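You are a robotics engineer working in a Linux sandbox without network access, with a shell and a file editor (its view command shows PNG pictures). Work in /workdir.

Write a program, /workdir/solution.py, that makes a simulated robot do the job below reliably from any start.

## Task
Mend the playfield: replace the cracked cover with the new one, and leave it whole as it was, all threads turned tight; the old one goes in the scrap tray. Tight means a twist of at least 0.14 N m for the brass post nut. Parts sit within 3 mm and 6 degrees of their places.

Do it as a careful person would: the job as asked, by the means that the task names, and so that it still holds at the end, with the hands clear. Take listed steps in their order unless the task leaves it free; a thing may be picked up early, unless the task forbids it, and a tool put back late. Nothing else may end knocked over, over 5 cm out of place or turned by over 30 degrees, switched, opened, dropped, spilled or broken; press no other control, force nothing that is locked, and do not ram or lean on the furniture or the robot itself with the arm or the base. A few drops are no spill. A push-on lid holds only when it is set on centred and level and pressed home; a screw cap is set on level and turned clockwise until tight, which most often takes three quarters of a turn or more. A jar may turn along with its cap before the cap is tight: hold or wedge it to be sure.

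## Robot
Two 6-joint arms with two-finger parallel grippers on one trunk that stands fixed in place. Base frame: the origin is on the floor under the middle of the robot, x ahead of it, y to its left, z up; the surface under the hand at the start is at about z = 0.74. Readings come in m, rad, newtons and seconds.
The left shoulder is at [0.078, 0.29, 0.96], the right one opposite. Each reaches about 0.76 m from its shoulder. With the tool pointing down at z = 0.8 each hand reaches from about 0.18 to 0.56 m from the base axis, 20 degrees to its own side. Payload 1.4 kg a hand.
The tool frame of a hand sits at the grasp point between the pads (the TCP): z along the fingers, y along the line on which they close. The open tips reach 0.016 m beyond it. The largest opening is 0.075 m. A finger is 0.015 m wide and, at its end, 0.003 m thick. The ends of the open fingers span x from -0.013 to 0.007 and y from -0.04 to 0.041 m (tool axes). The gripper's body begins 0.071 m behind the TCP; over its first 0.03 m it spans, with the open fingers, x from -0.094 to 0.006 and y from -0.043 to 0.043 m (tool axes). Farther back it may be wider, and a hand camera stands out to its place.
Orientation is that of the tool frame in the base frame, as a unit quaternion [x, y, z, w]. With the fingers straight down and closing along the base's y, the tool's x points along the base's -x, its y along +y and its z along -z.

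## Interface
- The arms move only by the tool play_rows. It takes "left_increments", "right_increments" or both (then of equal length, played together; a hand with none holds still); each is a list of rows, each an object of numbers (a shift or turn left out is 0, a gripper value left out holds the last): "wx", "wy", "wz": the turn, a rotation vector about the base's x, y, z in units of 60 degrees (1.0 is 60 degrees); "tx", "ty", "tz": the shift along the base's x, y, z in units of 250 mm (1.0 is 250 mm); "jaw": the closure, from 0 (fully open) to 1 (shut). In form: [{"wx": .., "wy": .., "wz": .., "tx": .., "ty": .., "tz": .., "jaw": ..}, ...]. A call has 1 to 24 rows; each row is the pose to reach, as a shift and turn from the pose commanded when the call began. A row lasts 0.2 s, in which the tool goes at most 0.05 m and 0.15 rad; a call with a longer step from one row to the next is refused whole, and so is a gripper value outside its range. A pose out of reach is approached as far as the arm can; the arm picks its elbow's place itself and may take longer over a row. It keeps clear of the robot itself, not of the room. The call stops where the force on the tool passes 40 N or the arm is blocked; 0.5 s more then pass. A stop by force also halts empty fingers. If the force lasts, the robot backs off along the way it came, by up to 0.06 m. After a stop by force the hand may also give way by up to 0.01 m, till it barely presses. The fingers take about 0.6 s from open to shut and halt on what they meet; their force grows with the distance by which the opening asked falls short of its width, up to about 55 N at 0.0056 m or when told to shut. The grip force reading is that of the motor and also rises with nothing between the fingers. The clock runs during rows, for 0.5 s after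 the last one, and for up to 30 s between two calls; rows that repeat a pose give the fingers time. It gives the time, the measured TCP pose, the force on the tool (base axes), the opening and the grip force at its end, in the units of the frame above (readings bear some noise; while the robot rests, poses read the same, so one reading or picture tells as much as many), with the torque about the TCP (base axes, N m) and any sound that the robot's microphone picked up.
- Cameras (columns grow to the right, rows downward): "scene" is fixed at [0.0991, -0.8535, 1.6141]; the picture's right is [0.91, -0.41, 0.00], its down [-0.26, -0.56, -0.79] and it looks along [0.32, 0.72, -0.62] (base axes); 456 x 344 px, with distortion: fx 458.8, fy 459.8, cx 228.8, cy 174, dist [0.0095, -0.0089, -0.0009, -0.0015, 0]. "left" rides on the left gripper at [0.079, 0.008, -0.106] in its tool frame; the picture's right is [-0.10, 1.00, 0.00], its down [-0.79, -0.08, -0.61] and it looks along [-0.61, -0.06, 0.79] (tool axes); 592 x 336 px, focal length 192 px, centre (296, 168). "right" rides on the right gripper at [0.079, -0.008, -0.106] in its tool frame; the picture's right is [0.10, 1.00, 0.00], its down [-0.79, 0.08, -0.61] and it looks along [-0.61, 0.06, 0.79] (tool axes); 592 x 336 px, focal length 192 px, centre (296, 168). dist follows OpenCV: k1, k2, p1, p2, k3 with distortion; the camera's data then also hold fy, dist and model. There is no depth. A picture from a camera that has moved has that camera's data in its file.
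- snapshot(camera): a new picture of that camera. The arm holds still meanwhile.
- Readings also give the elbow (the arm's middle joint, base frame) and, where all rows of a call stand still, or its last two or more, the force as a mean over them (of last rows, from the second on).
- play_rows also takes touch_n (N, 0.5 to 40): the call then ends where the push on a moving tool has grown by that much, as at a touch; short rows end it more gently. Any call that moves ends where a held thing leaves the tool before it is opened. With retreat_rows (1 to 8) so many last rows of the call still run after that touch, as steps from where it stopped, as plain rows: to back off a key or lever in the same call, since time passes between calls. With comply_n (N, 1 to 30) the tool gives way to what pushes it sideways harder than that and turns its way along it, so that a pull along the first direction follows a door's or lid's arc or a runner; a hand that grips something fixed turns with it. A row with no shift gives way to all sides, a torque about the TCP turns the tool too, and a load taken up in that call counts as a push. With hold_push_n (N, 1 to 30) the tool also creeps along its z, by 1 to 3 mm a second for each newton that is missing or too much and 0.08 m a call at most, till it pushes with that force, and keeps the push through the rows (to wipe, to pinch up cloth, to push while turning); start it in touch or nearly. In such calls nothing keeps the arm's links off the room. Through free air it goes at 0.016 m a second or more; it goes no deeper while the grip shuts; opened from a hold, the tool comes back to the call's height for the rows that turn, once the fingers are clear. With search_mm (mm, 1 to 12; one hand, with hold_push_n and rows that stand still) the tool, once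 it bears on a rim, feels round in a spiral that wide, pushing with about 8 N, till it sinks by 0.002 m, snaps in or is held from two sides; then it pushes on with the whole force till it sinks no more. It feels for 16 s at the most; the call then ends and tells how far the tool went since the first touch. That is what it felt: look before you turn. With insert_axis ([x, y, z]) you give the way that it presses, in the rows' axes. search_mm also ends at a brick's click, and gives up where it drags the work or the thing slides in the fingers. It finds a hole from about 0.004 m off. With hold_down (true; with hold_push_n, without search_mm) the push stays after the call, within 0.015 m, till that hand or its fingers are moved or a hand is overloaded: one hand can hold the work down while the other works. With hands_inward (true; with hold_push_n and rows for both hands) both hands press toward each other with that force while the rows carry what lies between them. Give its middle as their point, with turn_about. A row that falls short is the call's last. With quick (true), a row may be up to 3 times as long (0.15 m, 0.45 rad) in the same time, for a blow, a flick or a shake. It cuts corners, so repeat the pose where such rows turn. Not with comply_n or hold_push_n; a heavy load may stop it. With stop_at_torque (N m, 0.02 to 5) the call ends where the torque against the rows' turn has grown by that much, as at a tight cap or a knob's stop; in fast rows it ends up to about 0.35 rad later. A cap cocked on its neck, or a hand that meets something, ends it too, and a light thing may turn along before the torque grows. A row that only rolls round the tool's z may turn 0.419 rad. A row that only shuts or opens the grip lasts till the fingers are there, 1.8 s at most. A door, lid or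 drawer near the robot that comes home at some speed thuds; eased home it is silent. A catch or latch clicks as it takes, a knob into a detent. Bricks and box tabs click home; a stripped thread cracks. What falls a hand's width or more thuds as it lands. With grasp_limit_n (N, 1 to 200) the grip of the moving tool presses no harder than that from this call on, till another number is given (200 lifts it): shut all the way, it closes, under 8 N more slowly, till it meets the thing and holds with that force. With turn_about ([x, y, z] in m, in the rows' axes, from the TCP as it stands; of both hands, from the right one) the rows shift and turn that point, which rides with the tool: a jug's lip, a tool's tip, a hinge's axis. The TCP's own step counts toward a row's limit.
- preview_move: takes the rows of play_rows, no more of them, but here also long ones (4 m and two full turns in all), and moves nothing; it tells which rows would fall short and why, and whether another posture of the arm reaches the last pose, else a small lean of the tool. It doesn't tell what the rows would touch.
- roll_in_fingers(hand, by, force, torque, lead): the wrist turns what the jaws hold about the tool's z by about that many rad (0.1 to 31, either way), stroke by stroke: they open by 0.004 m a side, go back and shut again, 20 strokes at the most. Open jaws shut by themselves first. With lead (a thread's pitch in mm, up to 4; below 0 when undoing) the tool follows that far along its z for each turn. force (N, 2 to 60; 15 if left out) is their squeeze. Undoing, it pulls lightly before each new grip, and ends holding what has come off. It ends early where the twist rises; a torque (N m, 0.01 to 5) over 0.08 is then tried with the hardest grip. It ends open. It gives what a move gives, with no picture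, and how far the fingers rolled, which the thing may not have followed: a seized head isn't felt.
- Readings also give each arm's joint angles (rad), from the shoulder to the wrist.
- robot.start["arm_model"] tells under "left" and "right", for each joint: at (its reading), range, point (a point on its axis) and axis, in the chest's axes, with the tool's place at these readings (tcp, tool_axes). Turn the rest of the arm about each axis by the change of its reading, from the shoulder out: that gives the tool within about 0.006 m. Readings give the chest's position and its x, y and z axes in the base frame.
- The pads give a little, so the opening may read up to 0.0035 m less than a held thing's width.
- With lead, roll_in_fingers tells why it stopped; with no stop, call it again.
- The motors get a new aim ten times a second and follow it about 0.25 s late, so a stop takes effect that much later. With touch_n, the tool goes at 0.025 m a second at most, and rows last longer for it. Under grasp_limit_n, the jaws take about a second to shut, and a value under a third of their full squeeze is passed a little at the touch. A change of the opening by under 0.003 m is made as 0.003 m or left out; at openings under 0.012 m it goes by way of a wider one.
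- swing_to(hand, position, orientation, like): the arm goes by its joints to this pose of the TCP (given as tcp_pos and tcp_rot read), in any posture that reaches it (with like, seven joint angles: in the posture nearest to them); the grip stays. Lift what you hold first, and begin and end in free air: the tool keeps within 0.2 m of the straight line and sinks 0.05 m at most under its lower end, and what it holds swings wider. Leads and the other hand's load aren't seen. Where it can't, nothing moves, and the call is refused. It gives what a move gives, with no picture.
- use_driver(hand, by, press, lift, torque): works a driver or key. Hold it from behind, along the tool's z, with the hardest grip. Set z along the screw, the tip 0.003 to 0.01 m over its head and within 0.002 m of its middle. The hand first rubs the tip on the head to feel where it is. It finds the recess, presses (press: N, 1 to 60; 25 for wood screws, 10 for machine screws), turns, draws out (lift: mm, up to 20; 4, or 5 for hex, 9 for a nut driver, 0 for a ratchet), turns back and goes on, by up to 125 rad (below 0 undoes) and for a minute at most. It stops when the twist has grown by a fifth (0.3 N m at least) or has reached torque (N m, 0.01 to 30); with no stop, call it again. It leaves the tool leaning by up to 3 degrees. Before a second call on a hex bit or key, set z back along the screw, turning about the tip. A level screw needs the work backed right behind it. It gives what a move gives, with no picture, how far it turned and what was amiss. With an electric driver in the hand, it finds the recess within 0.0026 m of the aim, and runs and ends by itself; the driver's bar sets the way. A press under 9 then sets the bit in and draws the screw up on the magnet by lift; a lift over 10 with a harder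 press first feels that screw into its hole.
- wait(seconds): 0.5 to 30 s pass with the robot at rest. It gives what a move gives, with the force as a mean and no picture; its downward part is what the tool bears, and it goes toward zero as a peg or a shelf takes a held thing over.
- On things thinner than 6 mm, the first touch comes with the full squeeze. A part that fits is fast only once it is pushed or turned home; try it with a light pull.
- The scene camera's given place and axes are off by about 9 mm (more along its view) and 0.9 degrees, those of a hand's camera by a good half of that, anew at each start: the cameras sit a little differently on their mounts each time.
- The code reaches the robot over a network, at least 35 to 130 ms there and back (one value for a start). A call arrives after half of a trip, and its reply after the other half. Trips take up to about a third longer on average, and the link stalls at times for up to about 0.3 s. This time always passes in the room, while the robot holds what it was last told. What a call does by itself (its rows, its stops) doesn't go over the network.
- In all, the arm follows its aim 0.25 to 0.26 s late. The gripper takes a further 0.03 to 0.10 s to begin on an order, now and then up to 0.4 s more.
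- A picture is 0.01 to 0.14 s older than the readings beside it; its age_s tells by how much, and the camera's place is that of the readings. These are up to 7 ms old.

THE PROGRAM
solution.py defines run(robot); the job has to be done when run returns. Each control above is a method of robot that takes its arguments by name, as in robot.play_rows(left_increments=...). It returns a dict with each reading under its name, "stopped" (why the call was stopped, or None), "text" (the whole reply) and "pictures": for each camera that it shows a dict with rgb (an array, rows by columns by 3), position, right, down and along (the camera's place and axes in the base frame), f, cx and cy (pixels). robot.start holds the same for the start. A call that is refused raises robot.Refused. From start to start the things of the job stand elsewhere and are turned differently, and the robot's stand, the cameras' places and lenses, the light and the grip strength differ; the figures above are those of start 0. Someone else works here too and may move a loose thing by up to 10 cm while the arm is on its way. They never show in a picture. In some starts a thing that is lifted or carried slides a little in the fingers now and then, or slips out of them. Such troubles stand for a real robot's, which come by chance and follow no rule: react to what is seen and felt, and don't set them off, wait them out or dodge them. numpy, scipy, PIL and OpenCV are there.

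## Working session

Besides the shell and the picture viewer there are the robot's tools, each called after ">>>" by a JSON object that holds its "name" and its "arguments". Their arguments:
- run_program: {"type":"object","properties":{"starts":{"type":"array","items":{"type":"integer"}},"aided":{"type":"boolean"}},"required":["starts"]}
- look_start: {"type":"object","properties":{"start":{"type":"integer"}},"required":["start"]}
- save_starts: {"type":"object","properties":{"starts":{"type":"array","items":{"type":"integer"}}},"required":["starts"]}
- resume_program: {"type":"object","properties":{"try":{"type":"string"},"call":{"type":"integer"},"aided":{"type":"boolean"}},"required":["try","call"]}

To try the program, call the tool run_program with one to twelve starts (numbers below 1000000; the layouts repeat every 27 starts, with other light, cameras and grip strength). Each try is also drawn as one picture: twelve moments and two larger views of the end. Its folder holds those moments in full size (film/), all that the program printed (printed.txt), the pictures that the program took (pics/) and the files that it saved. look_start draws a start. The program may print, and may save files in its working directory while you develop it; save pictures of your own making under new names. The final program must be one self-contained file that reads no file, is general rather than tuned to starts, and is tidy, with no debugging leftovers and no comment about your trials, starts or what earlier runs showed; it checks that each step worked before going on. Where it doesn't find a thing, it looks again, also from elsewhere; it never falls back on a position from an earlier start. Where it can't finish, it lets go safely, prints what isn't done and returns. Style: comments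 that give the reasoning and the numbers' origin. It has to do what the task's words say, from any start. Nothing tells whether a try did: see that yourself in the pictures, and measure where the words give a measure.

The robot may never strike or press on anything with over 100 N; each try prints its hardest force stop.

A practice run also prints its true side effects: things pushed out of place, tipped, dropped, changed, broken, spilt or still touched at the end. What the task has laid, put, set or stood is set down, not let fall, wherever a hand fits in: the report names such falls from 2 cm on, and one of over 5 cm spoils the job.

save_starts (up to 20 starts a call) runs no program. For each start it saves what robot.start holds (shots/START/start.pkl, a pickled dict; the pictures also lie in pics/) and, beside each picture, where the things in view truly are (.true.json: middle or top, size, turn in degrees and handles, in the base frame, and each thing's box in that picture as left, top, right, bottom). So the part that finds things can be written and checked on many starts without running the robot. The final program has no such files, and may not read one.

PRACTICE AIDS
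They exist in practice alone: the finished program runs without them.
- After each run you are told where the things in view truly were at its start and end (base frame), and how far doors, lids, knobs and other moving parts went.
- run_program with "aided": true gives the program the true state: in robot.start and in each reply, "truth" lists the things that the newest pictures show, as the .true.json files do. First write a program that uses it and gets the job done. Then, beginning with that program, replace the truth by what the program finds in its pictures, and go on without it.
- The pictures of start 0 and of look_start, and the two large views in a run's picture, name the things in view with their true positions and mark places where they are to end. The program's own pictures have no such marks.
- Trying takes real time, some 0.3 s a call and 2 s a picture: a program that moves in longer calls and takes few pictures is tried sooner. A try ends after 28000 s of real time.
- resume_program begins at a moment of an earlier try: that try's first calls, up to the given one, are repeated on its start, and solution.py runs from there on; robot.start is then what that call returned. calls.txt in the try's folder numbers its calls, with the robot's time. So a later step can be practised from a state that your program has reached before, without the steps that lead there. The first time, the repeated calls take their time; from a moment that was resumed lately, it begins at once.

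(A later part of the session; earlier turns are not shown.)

```bash
cd /workdir && cat src/a_geom.py src/b_models.py
```

```text
import copy
import itertools

import cv2
import numpy as np
from scipy.optimize import least_squares
from scipy.spatial import ConvexHull
from scipy.spatial.transform import Rotation

MM = 1e-3
UP = np.array([0.0, 0.0, 1.0])
TABLE = 0.74  # height of the table top, from the task


class Failed(Exception):
    """A step went amiss; another try may mend it."""


# ---------------------------------------------------------------- poses (4 x 4 matrices)

def rot(vector):
    return cv2.Rodrigues(np.asarray(vector, float).reshape(3))[0]


def rotvec(R):
    return Rotation.from_matrix(R).as_rotvec()


def frame(R=None, p=(0, 0, 0)):
    T = np.eye(4)
    T[:3, 3] = p
    if R is not None:
        T[:3, :3] = R
    return T


def level(p, yaw):
    return frame(rot([0, 0, yaw]), p)


def inv(T):
    return frame(T[:3, :3].T, -T[:3, :3].T @ T[:3, 3])


def apply(T, points):
    return np.asarray(points, float) @ T[:3, :3].T + T[:3, 3]


def gap(A, B):
    """Shift and turn (base axes) that take pose B to pose A."""
    return np.r_[A[:3, 3] - B[:3, 3], rotvec(A[:3, :3] @ B[:3, :3].T)]


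def moved(T, d):
    """Pose T after a shift d[:3] and, if given, a turn d[3:] about its own origin."""
    return frame(rot(d[3:]) @ T[:3, :3] if len(d) > 3 else T[:3, :3], T[:3, 3] + d[:3])


def raised(T, dz):
    return moved(T, dz * UP)


def yaw_of(T):
    return np.arctan2(T[1, 0] - T[0, 1], T[0, 0] + T[1, 1])


def tilt_of(T):
    return np.arccos(np.clip(T[2, 2], -1, 1))


def wrap(angle):
    return (angle + np.pi) % (2 * np.pi) - np.pi


def norm(v):
    return float(np.linalg.norm(v))


def unit(v):
    return v / (np.linalg.norm(v, axis=-1, keepdims=True) + 1e-12)


def tool_pose(point, heading, lean, tool_point=(0, 0, 0)):
    """Tool pose that brings tool_point to point, with the jaws closing along a level line.

    The camera sits behind the fingers as seen along the heading, and the fingers
    lean from straight down toward the heading.
    """
    R = rot([0, 0, heading]) @ rot([0, -lean, 0]) @ np.diag([-1.0, 1.0, -1.0])
    return frame(R, np.asarray(point, float) - R @ np.asarray(tool_point, float))


# ---------------------------------------------------------------- arm kinematics

class Linkage:
    """Closed-form posture of one arm; the link lengths come from the robot's arm_model."""

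    def __init__(self, start, side):
        model = start["arm_model"][side]
        joints = [0, 1, 3, 4, 5, 6]  # the third entry is a dummy without an axis
        points = np.array(model["point"])[joints] + start["chest position"]
        axes = np.array(model["axis"])[joints]
        at = np.array(model["at"])[joints]
        self.limits = np.array(model["range"])[joints]
        self.base = np.r_[points[0, :2], points[1, 2]]
        self.offset = norm(points[1] - self.base)
        upper, fore = points[2] - points[1], points[3] - points[2]
        self.upper, self.fore = norm(upper), norm(fore)
        self.straight = at[2] - np.arccos(unit(upper) @ unit(fore))  # elbow reading at full stretch
        centre = points[4] + axes[4] * (axes[4] @ (points[5] - points[4]))  # the last two axes meet here
        self.link = norm(centre - points[3])
        self.tool = np.array(model["tool_axes"]) @ (np.add(model["tcp"], start["chest position"]) - centre)

    def posture(self, T):
        """(room, axes, points): the least angle to a joint's end, and the joints' lines."""
        R = T[:3, :3]
        centre = T[:3, 3] - R @ self.tool
        out = unit((centre - self.base) * [1, 1, 0])
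        side = np.array([-out[1], out[0], 0.0])
        pitch = np.arctan2(R[:, 2] @ out, R[2, 2]) % (2 * np.pi)
        link = np.sin(pitch) * out + np.cos(pitch) * UP
        ahead = np.sin(pitch) * UP - np.cos(pitch) * out
        wrist, shoulder = centre - self.link * link, self.base + self.offset * out
        r, h = (wrist - shoulder) @ out, wrist[2] - shoulder[2]
        cos = (r * r + h * h - self.upper ** 2 - self.fore ** 2) / (2 * self.upper * self.fore)
        bend = np.arccos(np.clip(cos, -1, 1))
        lift = np.arctan2(r, h) - np.arctan2(self.fore * np.sin(bend), self.upper + self.fore * np.cos(bend))
        q = np.array([lift, bend + self.straight, pitch - lift - bend - self.straight,
                      np.pi / 2 + np.arcsin(np.clip(R[:, 2] @ side, -1, 1)),
                      np.arctan2(R[:, 1] @ ahead, -R[:, 0] @ ahead)])
        # Near full stretch the arm is stiff and its force reading poor: 0.3 rad counts as the elbow's end.
        room = min((q - self.limits[1:, 0]).min(), (self.limits[1:, 1] - q).min(), bend - 0.3 - max(cos - 1, 0))
        elbow = shoulder + self.upper * (np.sin(lift) * out + np.cos(lift) * UP)
        return (room, np.array([UP, side, side, side, ahead, R[:, 2]]),
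                np.array([self.base, shoulder, elbow, wrist, centre, centre]))

    def outward(self, point):
        return np.arctan2(point[1] - self.base[1], point[0] - self.base[0])

    def heading(self, T):
        """The direction square to the closing line, within half a turn of the arm's own."""
        out = self.outward(T[:3, 3])
        return out + wrap(np.arctan2(-T[0, 1], T[1, 1]) - out)

    def room(self, *poses):
        return min(self.posture(T)[0] for T in poses)

    def jacobian(self, T):
        _, axes, points = self.posture(T)
        return np.vstack([np.cross(axes, T[:3, 3] - points).T, axes.T])


# ---------------------------------------------------------------- what the things look like
# Shapes are in mm, measured from close pictures of the parts. Only the ratio of the two
# colours at an edge is used, which shade and colour cast leave as it is.

COLOURS = dict(cream=(225, 205, 140), ivory=(250, 245, 205), blue=(25, 55, 165), red=(200, 35, 35),
               green=(55, 115, 70), black=(35, 33, 35), table=(105, 110, 120), wood=(150, 110, 60),
               white=(230, 230, 230), yellowed=(150, 120, 50), moss=(65, 80, 50), rust=(110, 55, 28),
               orange=(200, 90, 20))
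OPPONENTS = np.array([[0.2, 0.2, 0.2], [1, -1, 0], [0.5, 0.5, -1]], np.float32)


def tone(rgb):
    """Log brightness, red against green, yellow against blue; the 20 tames the grain in the dark."""
    return np.log(np.asarray(rgb, np.float32) + 20) @ OPPONENTS.T


class Outline:
    """Points on a thing's visible edges, each with a normal, a tangent and the step in tone across it."""

    def __init__(self):
        self.points, self.normals, self.tangents, self.steps = (np.zeros((0, 3)) for _ in range(4))
        self.face = np.zeros(0)  # 1: shows only while the side face below it does, -1: only while not
        self.solids = []  # corner points of convex parts that can hide the edges

    def add(self, points, normals, inside, outside, face=0, tangents=None):
        n = len(points)
        normals = np.broadcast_to(normals, (n, 3))
        tangents = np.cross(UP, normals) if tangents is None else np.broadcast_to(tangents, (n, 3))
        self.points = np.vstack([self.points, points * MM])
        self.normals = np.vstack([self.normals, normals])
        self.tangents = np.vstack([self.tangents, tangents])
        self.steps = np.vstack([self.steps, np.tile(tone(COLOURS[outside]) - tone(COLOURS[inside]), (n, 1))])
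        self.face = np.r_[self.face, np.full(n, face)]

    def line(self, a, b, left, right, trim=1.5, face=0):
        a, b = np.array([*a, 0.0]), np.array([*b, 0.0])
        length, d = norm(b - a), unit(b - a)
        along = np.linspace(trim, length - trim, max(3, round(length / 3)))
        self.add(a + along[:, None] * d, [d[1], -d[0], 0], left, right, face)

    def polygon(self, corners, inside, outside):
        for a, b in zip(corners, corners[1:] + corners[:1]):
            self.line(a, b, inside, outside, trim=3)

    def arc(self, centre, radii, span, inside, outside, n):
        rx, ry = np.broadcast_to(radii, 2)
        t = np.radians(span[0] + (span[1] - span[0]) * (np.arange(n) + 0.5) / n)
        self.add(np.c_[centre[0] + rx * np.cos(t), centre[1] + ry * np.sin(t), 0 * t],
                 unit(np.c_[ry * np.cos(t), rx * np.sin(t), 0 * t]), inside, outside)

    def rounded(self, corners, radius, inside, outside):
        """The line at this distance round a polygon whose corners run anticlockwise."""
        corners = np.array(corners, float)
        after = np.roll(corners, -1, axis=0)
        normals = unit((after - corners)[:, ::-1] * [1, -1])
        angles = np.degrees(np.arctan2(normals[:, 1], normals[:, 0]))
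        for k, (a, b, normal) in enumerate(zip(corners, after, normals)):
            self.line(a + radius * normal, b + radius * normal, inside, outside)
            turn = (angles[k] - angles[k - 1]) % 360
            self.arc(a, radius, (angles[k] - turn, angles[k]), inside, outside, round(turn / 20))

    def diamond(self, x, y, w, h, inside, outside):
        self.polygon([(x, y + h), (x - w, y), (x, y - h), (x + w, y)], inside, outside)

    def heart(self, x, y, sx, sy, inside, outside, first=0.75, n=10):
        """The usual heart curve without its cusps; with sy below 0 it is a spade's blade."""
        def curve(t):
            return np.c_[x + sx * 16 * np.sin(t) ** 3,
                         y + sy * (13 * np.cos(t) - 5 * np.cos(2 * t) - 2 * np.cos(3 * t) - np.cos(4 * t)), 0 * t]
        t = np.linspace(first, 2.4, n)
        t = np.r_[t, -t]
        self.add(curve(t), unit(np.cross(UP, curve(t + 1e-3) - curve(t))) * np.sign(sy), inside, outside)


def prism(centres, radius, z0, z1):
    """Corner points (m) of an upright prism round some circles (mm)."""
    t = np.arange(12) * np.pi / 6
    ring = np.concatenate([np.add(c, radius * np.c_[np.cos(t), np.sin(t)]) for c in centres])
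    return np.vstack([np.c_[ring, np.full(len(ring), z)] for z in (z0, z1)]) * MM


def corners(x, y):
    return np.array([(-x, -y), (x, -y), (x, y), (-x, y)])


# The cover's frame: the middle of its top face, y toward its narrow end.
HOLES = np.array([(-18.0, 54.0), (-18.0, -30.0), (18.0, -54.0)])  # far stud, plain pin, near stud
COVER_RIM, COVER_THICK = 11.5, 3 * MM  # its edge runs this far (mm) round the holes
# The playfield's frame: the middle of its top face, x away from the blue band.
FIELD_TOP = TABLE + 24 * MM
SEAT = np.array([-35.0, 6.0, 32.0])  # the fitted cover's frame in it
POSTS = HOLES + SEAT[:2]
FAR, NEAR = 0, 2
COVER_TOP, REST_TOP, TRAY_FLOOR = FIELD_TOP + SEAT[2] * MM, TABLE + 14 * MM, TABLE + 4 * MM
PITCH, THREAD = 0.8 * MM, 4.8 * MM  # an M5 thread, which a nut leaves after six turns
STUD_HEIGHT = 10 * MM  # the studs' tapered tips stand this far above the cover

# Convex solids, as corner points. A nut's frame is the middle of its underside; its bore shows
# as a black dot a little below its top face. The tray's is the middle of its floor.
NUT, BORE = np.vstack([prism([(0, 0)], 10, 4, 14), prism([(0, 0)], 5.5, 0, 4)]), 13.2 * MM * UP
HEAD = 9 * MM * UP  # the middle of its knurled head
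COVER = prism(HOLES, COVER_RIM, -3, 0)
RAILS = [prism([(-34, y), (34, y)], 6, -17, -3) for y in (23, -37)]  # of the rest, in the cover's frame
TRAY = np.vstack([prism(corners(45, 75), *part) for part in ((10, 18, 21), (7, -3, 18))])
TRAY_WALLS = [prism(corners(51, 81)[[k - 1, k]], 4, -4, 21) for k in range(4)]
SLAB, LEAFLET = prism(corners(109, 84), 1, -24, 0), prism([(-210, 148), (210, 148)], 1, -24, -20)
LEAFLET = np.vstack([LEAFLET, LEAFLET + [0, 0.19, 0], LEAFLET + [0, 0.134, 0.262]])
FITTINGS = [prism(POSTS, 13, 0, 32), np.vstack([prism([(28, -36)], 14, 0, 18), prism([(90, -60)], 8, 0, 18)])]
STUDS = [prism([POSTS[post]], 11, 30, 47) for post in (FAR, NEAR)]  # with their nuts


def playfield_outline():
    o = Outline()
    rim = [((-81, 85), (-110, 85), "blue"), ((-110, 85), (-110, -85), "blue"), ((-110, -85), (-81, -85), "blue"),
           ((-79, -85), (-5, -85), "red"), ((6, -85), (110, -85), "cream"), ((110, -85), (110, -21), "cream"),
           ((110, -2), (110, 85), "ivory"), ((110, 85), (41, 85), "ivory"), ((17, 85), (-79, 85), "cream")]
    for a, b, colour in rim:
        o.line(a, b, colour, "table", face=-1)
        if colour in ("blue", "red"):  # cream is too like the wooden side to be told from it
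            o.line(a, b, colour, "wood", face=1)
    o.line((-79.3, -47), (-79.3, 85), "blue", "cream")
    o.line((-79.3, -47.7), (-0.4, -85), "cream", "red", trim=5)
    o.arc((93.6, 53.7), (82.5, 74.2), (157, 280), "green", "cream", 55)
    o.arc((93.7, 53.7), (66.3, 57.9), (150, 282), "ivory", "green", 48)
    for y in (60.3, 26.1, -8.05):
        o.polygon([(-102.9, y), (-95.85, y - 16.4), (-88.8, y)], "cream", "blue")
    o.diamond(74.95, 23.85, 8.0, 11.85, "red", "ivory")
    o.heart(83.7, 61.25, 0.71, 0.72, "red", "ivory")
    o.heart(50.6, 62.65, 0.64, -0.61, "black", "ivory", first=1.15, n=8)
    o.solids = FITTINGS + STUDS
    return o


def cover_outline(face, border, print_, ground=None):
    o = Outline()
    if ground:
        o.rounded(HOLES, COVER_RIM, border, ground)
    o.rounded(HOLES + [0, 0.15], 7.67, face, border)
    for hole in HOLES:
        o.arc(hole, 2.85, (0, 360), "black", face, 6)
    o.heart(-4.0, -23.0, 0.68, 0.67, print_, face)
    o.diamond(-10.0, 6.0, 6.7, 9.5, print_, face)
    o.heart(-15.05, 31.7, 0.35, -0.34, border, face, first=1.3, n=4)
    return o


# A finger in the tool's axes (mm), y counted outward from its pad: the pad's end and
# sloping far edge, and the ridge of its back. These make its silhouette for the hand's camera.
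PAD_EDGE = np.array([(6.5, 0.3, 15.4), (-4.5, 0.3, 15.75), (-14.7, 0.3, 5), (-24.9, 0.3, -10), (-40.6, 0.3, -35)])
BACK_EDGE = np.array([(6.6, 2.5, 15), (7.9, 6.6, -13.8), (9.1, 12, -30), (10, 19.4, -50)])
FULL_OPENING = 0.075


def finger_outline(camera):
    """The silhouette of the fully open fingers from this place (m) in the tool's frame."""
    o = Outline()
    for sign in (-1, 1):
        for edge, outward in ((PAD_EDGE, -sign), (BACK_EDGE, sign)):
            corners = (edge + [0, FULL_OPENING / 2 / MM, 0]) * [1, sign, 1]
            for a, b in zip(corners, corners[1:]):
                length, d = norm(b - a), unit(b - a)
                normal = unit(np.cross(d, a - camera / MM))
                o.add(a + np.linspace(2, length - 2, round(length / 2.4))[:, None] * d,
                      normal * np.sign(normal[1] * outward), "black", "table", tangents=d)
    return o


def gripper_solids(opening):
    """Convex parts (tool frame, m) that together hide what the gripper hides from its camera."""
    rear = [(x, y, -60) for x in (-60, 8) for y in (0, 28)]
    parts = [np.vstack([PAD_EDGE[:4], BACK_EDGE[:2]]), np.vstack([PAD_EDGE[3:], BACK_EDGE[1:], rear])]
    solids = [(part * MM + [0, opening / 2, 0]) * [1, sign, 1] for part in parts for sign in (-1, 1)]
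    return solids + [np.array([(x, y, z) for x in (-90, 6) for y in (-62, 62) for z in (-66, -125)]) * MM]


def finger_points(opening):
    """Points (tool frame, m) on the fingers' edges."""
    return np.vstack([(FINGER + [0, opening / 2, 0]) * [1, sign, 1] for sign in (-1, 1)])


FINGER = np.vstack([np.linspace(a, b, 5) for edge in (PAD_EDGE, BACK_EDGE) for a, b in zip(edge, edge[1:])]) * MM
# Points on the front of the gripper's body and on the camera's case.
BODY = np.hstack([np.mgrid[-94:7:20, -60:61:20, -71:-70].reshape(3, -1), np.mgrid[65:94:14, -22:23:22, -120:-91:14].reshape(3, -1)]).T * MM
PLAYFIELD = playfield_outline()
NEW_COVER = cover_outline("white", "blue", "red")
OLD_COVER, SCRAPPED_COVER = (cover_outline("yellowed", "moss", "rust", ground) for ground in (None, "orange"))
```

```bash
cd /workdir && cat src/c_vision.py
```

```text
# ---------------------------------------------------------------- finding things in pictures

class View:
    """A picture with its camera; pose is the best estimate of the camera's frame in the room."""

    def __init__(self, picture):
        self.rgb = picture["rgb"].astype(np.float32)
        self.focal = np.array([picture["f"], picture.get("fy", picture["f"])])
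        self.centre = np.array([picture["cx"], picture["cy"]]) - 0.5
        axes = np.array([picture["right"], picture["down"], picture["along"]]).T
        self.pose = frame(Rotation.from_matrix(axes).as_matrix(), picture["position"])
        self.hidden = np.zeros(self.rgb.shape[:2], np.uint8)
        self.fix = None  # the fit of the playfield, if it gave the pose

    def pixel(self, points):
        """Pixels of points in the camera's frame (the scene lens bends them by under a pixel)."""
        return points[..., :2] / np.maximum(points[..., 2:], 1e-3) * self.focal + self.centre

    def project(self, points):
        return self.pixel(apply(inv(self.pose), points))

    def on_level(self, pixel, z):
        """Where the pixel's ray meets this height."""
        ray = self.pose[:3, :3] @ np.r_[(pixel - self.centre) / self.focal, 1]
        return self.pose[:3, 3] + ray * (z - self.pose[2, 3]) / min(ray[2], -1e-3)

    def colours(self, pixels):
        pixels = pixels.astype(np.float32)
        return cv2.remap(self.rgb, pixels[..., 0], pixels[..., 1], cv2.INTER_LINEAR, borderMode=cv2.BORDER_REPLICATE)

    def silhouettes(self, T, solids):
        """Mask of these convex parts, whose frame is T in the camera's."""
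        mask = np.zeros_like(self.hidden)
        for solid in solids:
            corners = apply(T, solid)
            corners = corners[corners[:, 2] > 5 * MM]
            if len(corners) > 2:
                hull = cv2.convexHull(np.clip(self.pixel(corners), -3000, 3000).round().astype(np.int32))
                cv2.fillConvexPoly(mask, hull, 1)
        return mask

    def without(self, T, solids):
        """A copy that ignores these solids, whose frame is T in the room, and 3 pixels round them."""
        view = copy.copy(self)
        view.hidden = self.hidden | cv2.dilate(self.silhouettes(inv(self.pose) @ T, solids), np.ones((7, 7), np.uint8))
        return view

    def shows(self, pixels, hidden=None):
        hidden = self.hidden if hidden is None else hidden
        size = np.array(hidden.shape[::-1])
        u, v = np.moveaxis(np.clip(pixels, 0, size - 1).round().astype(int), -1, 0)
        return np.all((pixels > 3) & (pixels < size - 4), axis=-1) & (hidden[v, u] == 0)

    def plan(self, middle, half, cell):
        """The picture laid on the level square round middle: (points, colours, seen)."""
        g = np.arange(-half, half + cell / 2, cell)
        points = np.stack([*np.meshgrid(g, g), np.zeros((len(g), len(g)))], axis=-1) + middle
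        local = apply(inv(self.pose), points)
        pixels = self.pixel(local)
        return points, self.colours(pixels), self.shows(pixels) & (local[..., 2] > 0.02)


def edge_profiles(view, T, outline, reach):
    """Looks for each visible edge point within reach pixels across its expected place.

    Gives the points' indices, pixels and normals, and for each half pixel along the
    normal a refined offset and how well a colour step there matches the expected one.
    """
    local = apply(T, outline.points)
    pixels = view.pixel(local)
    facing = (unit(inv(T)[:3, 3] - outline.points) * outline.normals).sum(1)
    usable = view.shows(pixels, view.hidden | view.silhouettes(T, outline.solids)) & (local[:, 2] > 0.02)
    usable &= ~((outline.face < 0) & (facing > 0) | (outline.face > 0) & (facing < 0.2))
    index = np.flatnonzero(usable)
    if len(index) < 4:
        return None
    pixels, points = pixels[index], outline.points[index]
    tangents = unit(view.pixel(apply(T, points + 1e-4 * outline.tangents[index])) - pixels)
    normals = tangents[:, ::-1] * [1, -1]
    outward = view.pixel(apply(T, points + 1e-4 * outline.normals[index])) - pixels
    normals *= np.sign((normals * outward).sum(1))[:, None]
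    offsets = np.arange(-2 * reach - 4, 2 * reach + 5) / 2
    line = pixels[:, None] + offsets[:, None] * normals[:, None]
    side = 0.8 * tangents[:, None]
    profile = (2 * view.colours(line) + view.colours(line + side) + view.colours(line - side)) / 4
    inside, outside = (profile[:, :-8] + profile[:, 1:-7]) / 2, (profile[:, 8:] + profile[:, 7:-1]) / 2
    step, wanted = tone(outside) - tone(inside), outline.steps[index][:, None]
    likeness = (unit(step) * unit(wanted)).sum(2)
    strength = np.linalg.norm(step, axis=2) / np.linalg.norm(wanted, axis=2)
    match = np.clip((likeness - 0.6) / 0.3, 0, 1) * np.clip(2 * strength, 0, 1)  # glare may halve a step
    slope, direction = profile[:, 2:] - profile[:, :-2], unit(outside - inside)
    before, here, after = ((part * direction).sum(2) for part in (slope[:, 2:-4], slope[:, 3:-3], slope[:, 4:-2]))
    steepest = (here >= before) & (here > after) & (here > 3)
    vertex = np.clip(0.5 * (before - after) / np.minimum(before - 2 * here + after, -1e-3), -0.5, 0.5)
    return index, pixels, normals, offsets[4:-4] + vertex / 2, match * steepest


class Fit:
    """An outline's pose in the camera's frame, with the count and share of edge points that agree."""

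    def __init__(self, pose, count, share, covariance):
        self.pose, self.count, self.share, self.covariance = pose, count, share, covariance


def fit_outline(view, guess, outline, reaches, spread=(0.01, 0.05), pivot=(0, 0, 0)):
    """Robust fit of an outline's pose to the picture, in ever narrower search bands.

    spread is how far (m, rad, about the pivot in the camera's frame) the guess may be off;
    it only settles what the picture leaves open. Gives a Fit or None.
    """
    T, fit, to_pivot = guess.copy(), None, frame(None, -np.asarray(pivot, float))
    prior = np.diag(1 / np.repeat(spread, 3) ** 2)
    for stage, reach in enumerate(reaches):
        found = edge_profiles(view, T, outline, reach)
        if found is None:
            return None
        index, pixels, normals, offsets, score = found
        rows, expected = np.arange(len(index)), np.zeros(len(index))
        if stage == 0:  # the edges first vote for a common shift, so that none latches on to a neighbour
            g = np.arange(-reach, reach + 1)
            shifts = np.stack(np.meshgrid(g, g), axis=-1).reshape(-1, 2)
            votes = cv2.blur(cv2.dilate(score.astype(np.float32), np.ones((1, 5), np.uint8)), (3, 1))
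            columns = np.clip(np.round((shifts @ normals.T + reach) * 2).astype(int), 0, votes.shape[1] - 1)
            expected = normals @ shifts[votes[rows, columns].sum(1).argmax()]
        best = (score * np.exp(-0.5 * ((offsets - expected[:, None]) / (0.6 * reach)) ** 2)).argmax(1)
        good = score[rows, best] > 0.25
        if good.sum() < 8:
            return None
        normals, trust = normals[good], score[rows, best][good]
        targets = pixels[good] + offsets[rows, best][good, None] * normals
        for round_ in range(6):
            local = apply(T, outline.points[index[good]])
            residual = ((targets - view.pixel(local)) * normals).sum(1)
            across = normals * view.focal / local[:, 2:]
            gradient = np.c_[across, -(across * local[:, :2]).sum(1) / local[:, 2]]
            J = np.c_[gradient, np.cross(local - pivot, gradient)]
            stray = (residual - expected[good] * (round_ == 0)) / max(1.0, reach * (0.7 if round_ < 3 else 0.4))
            weight = trust * np.clip(1 - stray ** 2, 0, 1) ** 2 / 0.5 ** 2  # an edge is good to half a pixel
            back = to_pivot @ guess @ inv(to_pivot @ T)
            information = J.T @ (J * weight[:, None]) + prior
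            d = np.linalg.solve(information, J.T @ (weight * residual) + prior @ np.r_[back[:3, 3], rotvec(back[:3, :3])])
            T = inv(to_pivot) @ frame(rot(d[3:]), d[:3]) @ to_pivot @ T
        count = int((np.abs(residual) < 0.7).sum())
        fit = Fit(T, count, count / len(index), np.linalg.inv(information))
    return fit


def sweep_outline(view, outline, middle, half, cell, turns=72, keep=4):
    """Level poses, best first, at which an outline matches the picture in a square round middle."""
    points, colours, seen = view.plan(middle, half, cell)
    smooth = cv2.GaussianBlur(tone(colours), (0, 0), 1.3)
    slopes = np.stack(np.gradient(smooth, axis=(1, 0)))
    slopes *= cv2.erode(seen.astype(np.uint8), np.ones((3, 3), np.uint8))[..., None]
    slopes /= np.sqrt((slopes ** 2).sum((0, 3), keepdims=True)) + 0.08  # strong edges count no more than clear ones
    radius = int(np.linalg.norm(outline.points, axis=1).max() / cell) + 2
    slopes = [cv2.copyMakeBorder(s.astype(np.float32), *[radius] * 4, cv2.BORDER_CONSTANT) for s in slopes]
    use = outline.face <= 0
    best, best_yaw = np.full(seen.shape, -np.inf), np.zeros(seen.shape)
    for yaw in np.arange(turns) * 2 * np.pi / turns:
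        R = rot([0, 0, yaw])
        u, v = (outline.points[use] @ R.T / cell + radius).round().astype(int).T[:2]
        score = 0
        for slope, part in zip(slopes, (outline.normals[use] @ R.T).T):
            kernel = np.zeros((2 * radius + 1, 2 * radius + 1, 3), np.float32)
            np.add.at(kernel, (v, u), part[:, None] * unit(outline.steps[use]))
            score = score + cv2.matchTemplate(slope, kernel, cv2.TM_CCORR)
        best_yaw[score > best] = yaw
        best = np.maximum(best, score)
    poses = []
    for _ in range(keep):
        peak = np.unravel_index(best.argmax(), best.shape)
        poses.append(level(points[peak], best_yaw[peak]))
        best[np.linalg.norm(points - points[peak], axis=-1) < 0.015] = -np.inf
    return poses


def refit(view, outline, guess, spread=(4 * MM, 0.06), least=30):
    """Pose in the room of a printed thing that lies close to the guess, or None."""
    local = inv(view.pose) @ guess
    fits = (fit_outline(view, local, outline, (reach, 4, 2, 2), spread, local[:3, 3]) for reach in (8, 16))
    return next((view.pose @ fit.pose for fit in fits if fit and fit.count >= least and fit.share > 0.45), None)


def locate(view, outline, middle, half, cell, least):
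    """Pose in the room of a flat printed thing that lies level at middle's height, or None.

    The leaflet shows the same things, but smaller and on a slope: a match counts only if
    its own perspective puts it at that height and level, within the cameras' errors.
    """
    best = None
    for pose in sweep_outline(view, outline, middle, half, cell):
        guess = inv(view.pose) @ pose
        fit = fit_outline(view, guess, outline, (8, 4, 2, 2), (0.01, 0.06), guess[:3, 3])
        if fit and fit.count >= least and fit.share > 0.5 and (best is None or fit.count > best.count):
            found = view.pose @ fit.pose
            if abs(found[2, 3] - middle[2]) < 0.03 and tilt_of(found) < np.radians(12):
                best = fit
    return best and view.pose @ best.pose


def warm_mask(view, hues, least):
    """How surely each pixel has a hue in this band (0 is red, 1 yellow) and at least this saturation."""
    r, g, b = np.moveaxis(cv2.GaussianBlur(view.rgb, (0, 0), 0.6), -1, 0)
    hue, saturation = (g - b) / np.maximum(r - b, 1), (r - b) / (r + 4)
    return np.clip((saturation - least) / 0.2 + 0.5, 0, 1) * (hue > hues[0]) * (hue < hues[1]) * (view.hidden == 0)


def blobs(mask, least):
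    """Middle pixels of a mask's patches of at least this area, the largest first."""
    _, _, stats, middles = cv2.connectedComponentsWithStats((mask > 0.5).astype(np.uint8))
    return [middles[1 + k] for k in np.argsort(-stats[1:, 4]) if stats[1 + k, 4] >= least]


def fit_solid(view, mask, solid, guess, freedoms):
    """Fits a convex solid's silhouette to a mask; the pose may change by the rows of freedoms.

    Gives the pose and a score up to 1: how much of the silhouette the mask fills, less
    how much of a ring round it. A solid that is mostly hidden scores 0.
    """
    corners = view.project(apply(guess, solid))
    size = np.ptp(corners, axis=0).max()
    if not 4 < size < 600:
        return guess, 0.0
    stride, low, high = max(1, int(size / 30)), corners.min(0) - 0.4 * size, corners.max(0) + 0.4 * size
    grid = np.mgrid[int(low[0]):int(high[0]):stride, int(low[1]):int(high[1]):stride].reshape(2, -1).T
    shown = view.shows(grid)
    if shown.sum() < 30:
        return guess, 0.0
    seen = mask[grid[shown, 1], grid[shown, 0]]

    def distance(values, pixels):  # the last value swells the silhouette, as blur does
        hull = cv2.convexHull(view.project(apply(moved(guess, values[:-1] @ freedoms), solid)).astype(np.float32))[:, 0]
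        normals = unit((np.roll(hull, -1, axis=0) - hull)[:, ::-1] * [1, -1])
        return ((pixels @ normals.T - (hull * normals).sum(1)).max(1) - values[-1]) / stride

    def residuals(values, softness):
        filled = 0.5 - 0.5 * np.tanh(distance(values - 1, grid[shown]) / softness)
        return np.r_[filled - seen, 0.3 * (values[:-1] - 1), 2 * (values[-1] - 1)]

    values = np.ones(len(freedoms) + 1)  # counted from 1, since the solver's trial steps are relative
    for softness in (3.0, 1.2):
        values = least_squares(residuals, values, diff_step=0.01, max_nfev=15, ftol=2e-3, args=[softness]).x
    pose, d = moved(guess, (values[:-1] - 1) @ freedoms), distance(np.r_[values[:-1] - 1, 0], grid)
    inside, ring = d[shown] < -1, (d[shown] > 1) & (d[shown] < 4)
    if inside.sum() < max(4, 0.35 * (d < -1).sum()) or ring.sum() < 10:
        return guess, 0.0
    return pose, seen[inside].mean() - seen[ring].mean()


def find_tray(view, *guesses):
    """The scrap tray's frame (middle of its floor, y along its length), or None."""
    orange = warm_mask(view, (0.08, 0.54), 0.66) > 0.5
    patches = cv2.findContours(orange.astype(np.uint8), cv2.RETR_EXTERNAL, cv2.CHAIN_APPROX_SIMPLE)[0]
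    if not patches:
        return None
    hull = cv2.convexHull(max(patches, key=cv2.contourArea))
    mask = cv2.fillConvexPoly(np.zeros(orange.shape), hull, 1)  # its white label and what lies in it count as tray
    middle = view.on_level((hull.min((0, 1)) + hull.max((0, 1))) / 2, TRAY_FLOOR)
    guesses += tuple(level(middle, yaw) for yaw in np.arange(4) * np.pi / 4)
    freedoms = np.diag([0.02, 0.02, 0, 0, 0, 0.3])[[0, 1, 5]]
    pose, score = max((fit_solid(view, mask, TRAY, guess, freedoms) for guess in guesses), key=lambda fit: fit[1])
    return pose if score > 0.88 else None


def brass_mask(view):
    return warm_mask(view, (0.2, 0.95), 0.66)


def fit_nut(view, mask, foot):
    """(pose, score) of an upright nut near this foot, at the same height."""
    return fit_solid(view, mask, NUT, frame(None, foot), np.eye(2, 6) * 5 * MM)


def find_bore(view, top, reach, glare=False):
    """The middle of an upright nut's top face within reach of top, at that height, or None.

    It shows as a black dot 5 mm wide, with brighter brass on every side of it. Glare can
    bleach the brass; that may be allowed for where no hole of the white cover is in reach.
    """
    cell, radius = 0.5 * MM, 16
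    points, colours, seen = view.plan(top, reach + radius * cell, cell)
    bright = np.log(colours[..., 0] + 4)
    y, x = np.mgrid[-radius:radius + 1, -radius:radius + 1] * cell
    r, sector = np.hypot(x, y), np.floor(np.arctan2(y, x) / (np.pi / 3)) % 6

    def mean(image, where):
        return cv2.matchTemplate(image.astype(np.float32), (where / where.sum()).astype(np.float32), cv2.TM_CCORR)

    ring = (r > 4 * MM) & (r < 7.5 * MM)
    dot = mean(bright, r < 2.2 * MM)
    contrast = np.min([mean(bright, ring & (sector == k)) for k in range(6)], axis=0) - dot
    brass = mean((colours[..., 0] - colours[..., 2]) / (colours[..., 0] + 4), ring) > 0.6
    contrast *= brass | glare & (mean(colours[..., 0], ring) > 215)
    contrast[mean(seen, r < 2.2 * MM) < 0.3] = 0
    peak = np.unravel_index(contrast.argmax(), contrast.shape)
    if contrast[peak] < 0.2:
        return None
    middles = points[radius:-radius, radius:-radius]
    weights = np.clip(dot[peak] + 0.4 * contrast[peak] - dot, 0, None) * (np.linalg.norm(middles - middles[peak], axis=-1) < 3 * MM)
    return (middles * weights[..., None]).sum((0, 1)) / weights.sum()
```

```bash
cd /workdir && cat src/d_hand.py
```

```text
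# ---------------------------------------------------------------- the hands

TRUNK_FRONT = 0.155  # preview_move lets the gripper's body come no nearer than about this x


class ArmErrors:
    """Learns where a tool truly is for a read pose, from pictures of the playfield.

    Most of the error is an offset in each joint and a sag that grows with the lever of the
    hand's weight. A shift and a turn take up how far the playfield's assumed place is off,
    and a smooth local term (a Gaussian process) whatever is left.
    """

    SPREAD = np.r_[np.radians([1.5, 1.5, 1.5, 3, 3, 3]), np.radians([3, 3, 3]), 0.02, 0.02, 0.004, np.radians(2)]
    LOCAL = np.repeat([1.0 * MM, np.radians(0.35)], 3)
    PLAY = np.radians(0.12)  # play in each gear, which changes from one move to the next

    def __init__(self, linkage):
        self.linkage = linkage
        self.values = np.zeros(len(self.SPREAD))
        self.reads, self.trues, self.noises = [], [], []
        self.weights = np.zeros((0, 6))

    def _model(self, read):
        """The true pose by the joint model, and its slope in the model's values."""
        _, axes, points = self.linkage.posture(read)
        J = self.linkage.jacobian(read)
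        levers = J[2, 1:4]
        turns = self.values[:6] + np.r_[0, self.values[6:9] * levers, 0, 0]
        middle = np.array([0.45, 0.1, 0.0])
        T = read
        for axis, point, turn in [*zip(axes[::-1], points[::-1], turns[::-1]), (UP, middle, self.values[12])]:
            R = rot(axis * turn)
            T = frame(R, point - R @ point) @ T
        slope = np.c_[J, J[:, 1:4] * levers, np.eye(6, 3), np.r_[np.cross(UP, read[:3, 3] - middle), UP]]
        return moved(T, self.values[9:12]), slope

    def _nearness(self, read):
        """Poses count as alike within about 8 cm and 0.5 rad."""
        reads = np.array(self.reads).reshape(-1, 4, 4)
        shift = ((reads[:, :3, 3] - read[:3, 3]) ** 2).sum(1) / 0.08 ** 2
        turn = ((reads[:, :3, :3] - read[:3, :3]) ** 2).sum((1, 2)) / 2 / 0.5 ** 2
        return np.exp(-0.5 * (shift + turn))

    def learn(self, read, true, covariance):
        alike = np.flatnonzero(self._nearness(read) > 0.98)
        if len(alike) >= 3 or len(self.reads) >= 70:  # keeps the sums small and the samples spread
            drop = alike[0] if len(alike) else 0
            del self.reads[drop], self.trues[drop], self.noises[drop]
        J = self.linkage.jacobian(read)
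        self.reads.append(read)
        self.trues.append(true)
        self.noises.append(covariance + self.PLAY ** 2 * J @ J.T + np.diag((0.2 * self.LOCAL) ** 2))
        C = np.kron(np.array([self._nearness(r) for r in self.reads]), np.diag(self.LOCAL ** 2))
        for k, noise in enumerate(self.noises):
            C[6 * k:6 * k + 6, 6 * k:6 * k + 6] += noise
        for _ in range(2):
            poses, slopes = zip(*map(self._model, self.reads))
            B = np.vstack(slopes)
            error = np.concatenate([gap(a, b) for a, b in zip(self.trues, poses)]) + B @ self.values
            solved = np.linalg.solve(C + (B * self.SPREAD ** 2) @ B.T, error)
            self.values = self.SPREAD ** 2 * (B.T @ solved)
        self.weights = solved.reshape(-1, 6) * self.LOCAL ** 2

    def true(self, read):
        return moved(self._model(read)[0], self._nearness(read) @ self.weights)

    def read(self, true):
        read = true
        for _ in range(3):
            read = moved(read, gap(true, self.true(read)))
        return read


class Hand:
    """One arm with its gripper and camera. Poses handed to it are true poses in the room."""

    def __init__(self, robot, side):
        self.robot, self.side, self.reply = robot, side, robot.start
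        self.linkage = Linkage(robot.start, side)
        self.errors = ArmErrors(self.linkage)
        self.aim = self.reading()  # the pose last commanded; rows count from it
        self.given_mount = inv(self.aim) @ View(robot.start["pictures"][side]).pose
        self.mount = self.given_mount  # the camera's frame in the tool's
        self.field = None  # the playfield's pose, once known
        self.held, self.shape = None, None  # a carried thing's frame in the tool's, and its solid

    # -- readings

    def reading(self):
        return frame(Rotation.from_quat(self.reply[self.side + "_tcp_rot"]).as_matrix(), self.reply[self.side + "_tcp_pos"])

    def pose(self):
        return self.errors.true(self.reading())

    def goal(self):
        """The true pose that the last command asks for."""
        return self.errors.true(self.aim)

    def opening(self):
        return self.reply[self.side + "_width"]

    def force(self):
        return np.array(self.reply[self.side + "_wrist_force"])

    def twist(self):
        return self.reply[self.side + "_torque"][2]

    def room(self, *poses):
        """The least angle that these poses leave to a joint's end; 1 cm to the trunk counts as 0.05 rad."""
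        reads = [moved(T, gap(T, self.errors.true(T))) for T in poses]
        return min(self.linkage.room(*reads), 5 * (apply(reads[0], BODY)[:, 0].min() - TRUNK_FRONT))

    def bottom(self, T):
        """Height of the lowest point of the fingers and what they carry, with the tool at T."""
        return apply(T, np.vstack([apply(self.held, self.shape), finger_points(self.opening())]))[:, 2].min()

    def lost_load(self):
        """The thinnest thing to be carried is a nut, 14 mm from face to face."""
        return self.held is not None and (self.opening() < 8 * MM or "left the tool" in str(self.reply["stopped"]))

    # -- moving

    def play(self, aims, openings=None, **options):
        """One row for each read pose in aims. Tells whether they were all within reach."""
        openings = openings if isinstance(openings, list) else [openings] * len(aims)
        for first in range(0, len(aims), 24):
            rows = []
            for aim, opening in zip(aims[first:first + 24], openings[first:]):
                d = gap(aim, self.aim) / np.repeat([0.25, np.pi / 3], 3)
                rows.append(dict(zip(("tx", "ty", "tz", "wx", "wy", "wz"), d.tolist())))
                if opening is not None:
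                    rows[-1]["jaw"] = float(np.clip(1 - opening / FULL_OPENING, 0, 1))
            try:
                self.reply = self.robot.play_rows(**{self.side + "_increments": rows}, **options)
            except self.robot.Refused as refusal:
                raise Failed(f"a move was refused: {refusal}")
            short = "out of reach" in self.reply["text"]
            self.aim = self.reading() if short or self.reply["stopped"] else aim  # as the robot does
            if self.lost_load():
                raise Failed(f"the {self.side} hand lost what it held")
            if short:
                return False
            if self.reply["stopped"] and "touch_n" not in options:
                raise Failed(f"the {self.side} arm stopped: {self.reply['stopped']}")
        return True

    def line(self, start, end, step=0.03, turn=0.14):
        """Poses after start up to end, within the limits of a row (0.05 m, 0.15 rad).

        The heading goes the way round that the wrist can, which may be the longer one.
        """
        swing = self.linkage.heading(end) - self.linkage.heading(start)
        rest = gap(moved(end, np.r_[0, 0, 0, -swing * UP]), start)
        n = int(max(1, np.ceil(norm(rest[:3]) / step), np.ceil(np.hypot(norm(rest[3:]), swing) / turn * 1.05)))
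        return [moved(moved(start, rest * k / n), np.r_[0, 0, 0, swing * k / n * UP]) for k in range(1, n + 1)]

    def move(self, *poses, step=0.03, opening=None, rest=1, **options):
        aims = [self.aim]
        for pose in poses:
            aims += self.line(aims[-1], self.errors.read(pose), step, 0.4 if options.get("quick") else 0.14)
        return self.play(aims[1:] + aims[-1:] * rest, opening, **options)

    def nudge(self, d, step=0.03, opening=None, rest=0, **options):
        aims = self.line(self.aim, moved(self.aim, np.asarray(d, float)), step)
        return self.play(aims + aims[-1:] * rest, opening, **options)

    def travel(self, target, height, opening=None, step=0.03):
        """Goes up to this height at least, over, and down to target."""
        for _ in range(3):  # a stretch out of reach on the way only breaks off the call
            start = self.goal()
            low = norm((target - start)[:2, 3]) < 0.015  # a shift on the spot needs no lift
            ends = [raised(T, max(0, height - T[2, 3])) for T in (start, target) if not low]
            if self.move(*ends, target, opening=opening, step=step):
                return
        if norm(gap(target, self.pose())[:3]) > 0.02:
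            raise Failed(f"a place is out of the {self.side} arm's reach")

    def carry(self, target):
        """Takes the held thing to target, gently and just high enough to clear the studs."""
        under = max(T[2, 3] - self.bottom(T) for T in (self.goal(), target))
        self.travel(target, COVER_TOP + STUD_HEIGHT + 6 * MM + under, step=0.015)

    def jaws(self, opening, **options):
        self.play([self.aim], opening, **options)

    def release(self, opening):
        self.held = self.shape = None
        self.jaws(opening)
        self.nudge(0.035 * UP, 0.012)

    def approach(self, find, heights, tolerance):
        """Steers by pictures to the pose find(view), by way of these heights above it.

        Each step is the error that one picture shows, so the arm's sag and the camera's own
        errors drop out. The gears' play of about 2 mm may call for a few last corrections;
        a joint that breaks free overshoots, so these go only part of the way.
        """
        for height in heights:
            view = self.look()
            self.nudge(gap(raised(find(view), height), view.tool), 0.012, rest=1)
        for last in (False, False, False, False, True):
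            view = self.look(learn=not heights)
            error = gap(find(view), view.tool)
            if norm(error[:2]) < tolerance and abs(error[2]) < 2 * MM and norm(error[3:]) < 0.02 or last:
                break
            self.nudge(0.7 * (error if norm(error[3:]) > 0.015 else error[:3]), 0.012, rest=1)
        if norm(error[:3]) > tolerance + 4 * MM:
            raise Failed(f"the {self.side} hand does not get to its place")
        return view

    # -- seeing

    def calibrate(self, pictures):
        """Finds the camera's true mount from the open fingers; in the mean of several
        pictures the background blurs away and the fingers stay."""
        view = View(dict(pictures[0], rgb=np.mean([p["rgb"] for p in pictures], axis=0)))
        fit = fit_outline(view, inv(self.given_mount), finger_outline(self.given_mount[:3, 3]),
                          (22, 8, 4, 2), (5 * MM, np.radians(0.5)))
        if fit is None or fit.count < 50:
            return False
        self.mount = inv(fit.pose)
        return True

    def view(self, picture):
        """A picture of this hand's camera, posed by the readings and the learnt errors."""
        view = View(picture)
        view.read = view.pose @ inv(self.given_mount)
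        view.pose = self.errors.true(view.read) @ self.mount
        return view.without(view.pose @ inv(self.mount), gripper_solids(self.opening()))

    def past_load(self, view):
        """The view with the carried thing blanked out."""
        return view if self.held is None else view.without(view.pose @ inv(self.mount) @ self.held, [self.shape])

    def anchor(self, view, learn=True):
        """Sets the camera's pose by the playfield, where enough of it shows."""
        guess, known = inv(view.pose) @ self.field, len(self.errors.reads) >= 3
        if not self.errors.reads:  # an arm that has learnt nothing may be centimetres off
            found = locate(view, PLAYFIELD, self.field[:3, 3], 0.1, 3 * MM, 60)
            if found is None:
                return
            guess = inv(view.pose) @ found
        fit = fit_outline(self.past_load(view), guess, PLAYFIELD, (10 if known else 20, 5, 3, 2),
                          (3 * MM, np.radians(1)) if known else (0.02, 0.1), inv(self.mount)[:3, 3])
        if fit is None or fit.count < 60 or fit.share < 0.4:
            return
        view.pose, view.fix = self.field @ inv(fit.pose), fit
        if learn:
            R = np.kron(np.eye(2), view.pose[:3, :3])
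            self.errors.learn(view.read, view.pose @ inv(self.mount), R @ fit.covariance @ R.T)

    def look(self, learn=True):
        """A new picture. Learn only in free air: a push bends the arm unseen by its readings."""
        view = self.view(self.robot.snapshot(camera=self.side)["pictures"][self.side])
        self.anchor(view, learn)
        view.tool = view.pose @ inv(self.mount)
        return view
```

```bash
cd /workdir && cat src/e_wrench.py
```

```text
# ---------------------------------------------------------------- gripping and turning a nut

PAD = np.array([0, 0, 10 * MM])  # the spot between the pads that takes things, 5.6 mm short of the tips
CLEAR = COVER_TOP + 0.05  # the TCP's height between places: the tips pass 2 cm over the nuts
LEANS = np.radians(np.arange(10, 46, 5))  # beyond these the camera's case comes down to the table
NUT_OPENING, COVER_OPENING, LET_GO = 0.034, 0.066, 0.059  # a nut is 20 mm wide, a cover 44 to 49 in the grip
TIGHT = 0.14  # N m, from the task


def grip_pose(point, heading, lean):
    return tool_pose(point, heading, lean, PAD)


def tip_depth(lean):
    """How far the fingertips' lowest corner lies below the spot PAD."""
    return 5.6 * MM * np.cos(lean) + 6.5 * MM * np.sin(lean)


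def nut_grip(foot, heading, lean):
    """Tool pose for a nut that stands on the point foot: the tips stay 4 mm above that."""
    return grip_pose(foot + (tip_depth(lean) + 4 * MM) * UP, heading, lean)


def holds_nut(hand):
    return 0.015 < hand.opening() < 0.023


class Wrench:
    """Strokes of one hand round a stud, between the headings left and right.

    The jaws close along a level line and the hand swings about the stud's own axis, so it
    may lean as much as its reach needs. A nut's rise is its height above the cover.
    Pads that slip round a nut twist it with about 0.008 N m for each newton of squeeze,
    so the squeeze serves as a torque limit.
    """

    def __init__(self, hand, foot):
        self.hand, self.foot = hand, foot
        out, step = hand.linkage.outward(foot), np.radians(10)
        plans = []
        for lean in LEANS[:6]:
            def fits(heading):
                return hand.room(*(nut_grip(foot + dz * UP, heading, lean) for dz in (0, 0.035))) > 0.1
            ends = [next((k for k in range(11) if not fits(out + sign * k * step)), 11) - 1 for sign in (-1, 1)]
            # A long stroke saves time, but a steep hand judges a nut's place better.
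            plans.append((sum(ends) * step - 3 * lean, lean, out - ends[0] * step, out + ends[1] * step))
        _, self.lean, self.right, self.left = max(plans)
        if self.left - self.right < 0.5:
            raise Failed("a stud is out of reach")

    def pose(self, heading, rise):
        """Tool pose for the nut on the stud; one that is carried counts as it sits in the fingers."""
        foot = self.foot + max(rise, 0) * UP
        T = nut_grip(foot, heading, self.lean)
        return T if self.hand.held is None else moved(T, foot - (T @ self.hand.held)[:3, 3])

    def arc(self, start, end, rise, rise_after):
        """Read poses for quick rows of up to 0.3 rad."""
        n = int(abs(end - start) / 0.3) + 1
        return [self.hand.errors.read(self.pose(*at)) for at in np.linspace((start, rise), (end, rise_after), n + 1)]

    def turn(self, start, end, rise, squeeze):
        """Shuts the jaws on the nut and turns it, following the thread. Gives its new rise."""
        after = rise + PITCH * (end - start) / (2 * np.pi)
        self.hand.play([self.hand.aim] + self.arc(start, end, rise, after)[1:], 0, quick=True, grasp_limit_n=squeeze)
        if not holds_nut(self.hand):
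            raise Failed("the fingers lost the nut on its stud")
        return after

    def reset(self, start, end, rise):
        """Lets off any pull, opens the jaws and swings them back round the nut."""
        aims = self.arc(start, end, rise, rise)
        self.hand.held = self.hand.shape = None
        aims = aims[:1] * 3 + self.arc(start, end, rise, rise)[1:]
        self.hand.play(aims + aims[-1:], [None] * 2 + [NUT_OPENING] * (len(aims) - 1), quick=True)

    def comes_up(self):
        """A light pull. The arm gives 2 N for each mm, so 6 mm make about 12 N on a nut that is fast."""
        start = self.hand.reading()[2, 3]
        for least in (2 * MM, 7 * MM):
            pressed = max(0, self.hand.reading()[2, 3] - self.hand.aim[2, 3])
            self.hand.nudge((pressed + 6 * MM) * UP, 3 * MM, rest=1)
            if self.hand.reading()[2, 3] - start < least:
                return False
        return True

    def look_over(self, *headings):
        """The nut's rise as seen from just above, or None if the stud is bare.

        It is where the line of sight to the bore meets the stud's axis. The looks also teach
        the arm its errors along the stroke.
        """
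        rises = []
        for heading in headings:
            self.hand.travel(self.pose(heading, 0.028), CLEAR, NUT_OPENING)
            view = self.hand.look()
            bore = find_bore(view, self.foot + BORE + THREAD / 2 * UP, 8 * MM)
            if bore is not None:
                ray = bore - view.pose[:3, 3]
                miss = bore + ray * ((self.foot - bore)[:2] @ ray[:2]) / (ray[:2] @ ray[:2]) - self.foot - BORE
                if norm(miss[:2]) < 3 * MM:
                    rises.append(miss[2])
        return float(np.median(rises)) if rises else None

    def rise_of_held(self):
        return (self.hand.look(learn=False).tool @ self.hand.held)[2, 3] - self.foot[2]

    def straddle(self, heading, rise):
        """Lowers the open fingers round the nut."""
        self.hand.move(self.pose(heading, rise), step=0.012)
        self.hand.approach(lambda view: self.pose(heading, rise), (), 3 * MM)

    def undo(self, rise):
        """Turns the nut off and lifts it; the first two strokes take the hardest grip, to free it."""
        self.straddle(self.right, rise)
        for stroke in itertools.count():
            rise = self.turn(self.right, self.left, rise, 200 if stroke < 2 else 30)
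            if self.comes_up():
                self.hand.held, self.hand.shape = inv(self.pose(0, 0)) @ frame(None, self.foot), NUT
                return
            if rise > THREAD + 3 * PITCH:
                raise Failed("a nut does not come off")
            self.reset(self.left, self.right, rise)

    def catches(self):
        """Gives the nut that stands on the stud's tip a first stroke, and tells if it is then fast.

        The hand aims 3 mm below the thread's start, which presses with about 6 N.
        """
        self.turn(self.left, self.right, THREAD - 3 * MM, 30)
        return not self.comes_up()

    def run_down(self):
        """Turns the nut home with a light grip, which cannot strip it should it be cocked."""
        rise = THREAD - PITCH * (self.left - self.right) / (2 * np.pi)
        while True:
            self.reset(self.right, self.left, rise)
            if rise < -0.05 * PITCH:
                return
            rise = self.turn(self.left, self.right, rise, 18)

    def drag(self):
        """Mean twist against six small clockwise steps; the pads stick and slip, so one says little."""
        twists = []
        for heading in self.left - min((self.left - self.right) / 8, 0.17) * np.arange(1, 8):
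            self.hand.move(self.pose(heading, 0), rest=0)
            twists.append(self.hand.twist())
        return np.mean(twists[1:]), heading

    def tighten(self):
        """Turns till the pads slip at more than the twist asked for, the arm's own friction taken off."""
        self.straddle(self.left, 0)
        idle, heading = self.drag()
        for squeeze in (34, 42, 200, 200, 200, 200):
            self.reset(heading, self.left, 0)
            self.hand.jaws(0, grasp_limit_n=squeeze)
            twist, heading = self.drag()
            if holds_nut(self.hand) and twist - idle > 1.1 * TIGHT:
                self.hand.release(NUT_OPENING)
                return
            self.turn(heading, self.right, 0, squeeze)
            heading = self.right
        raise Failed("a nut does not get tight")
```

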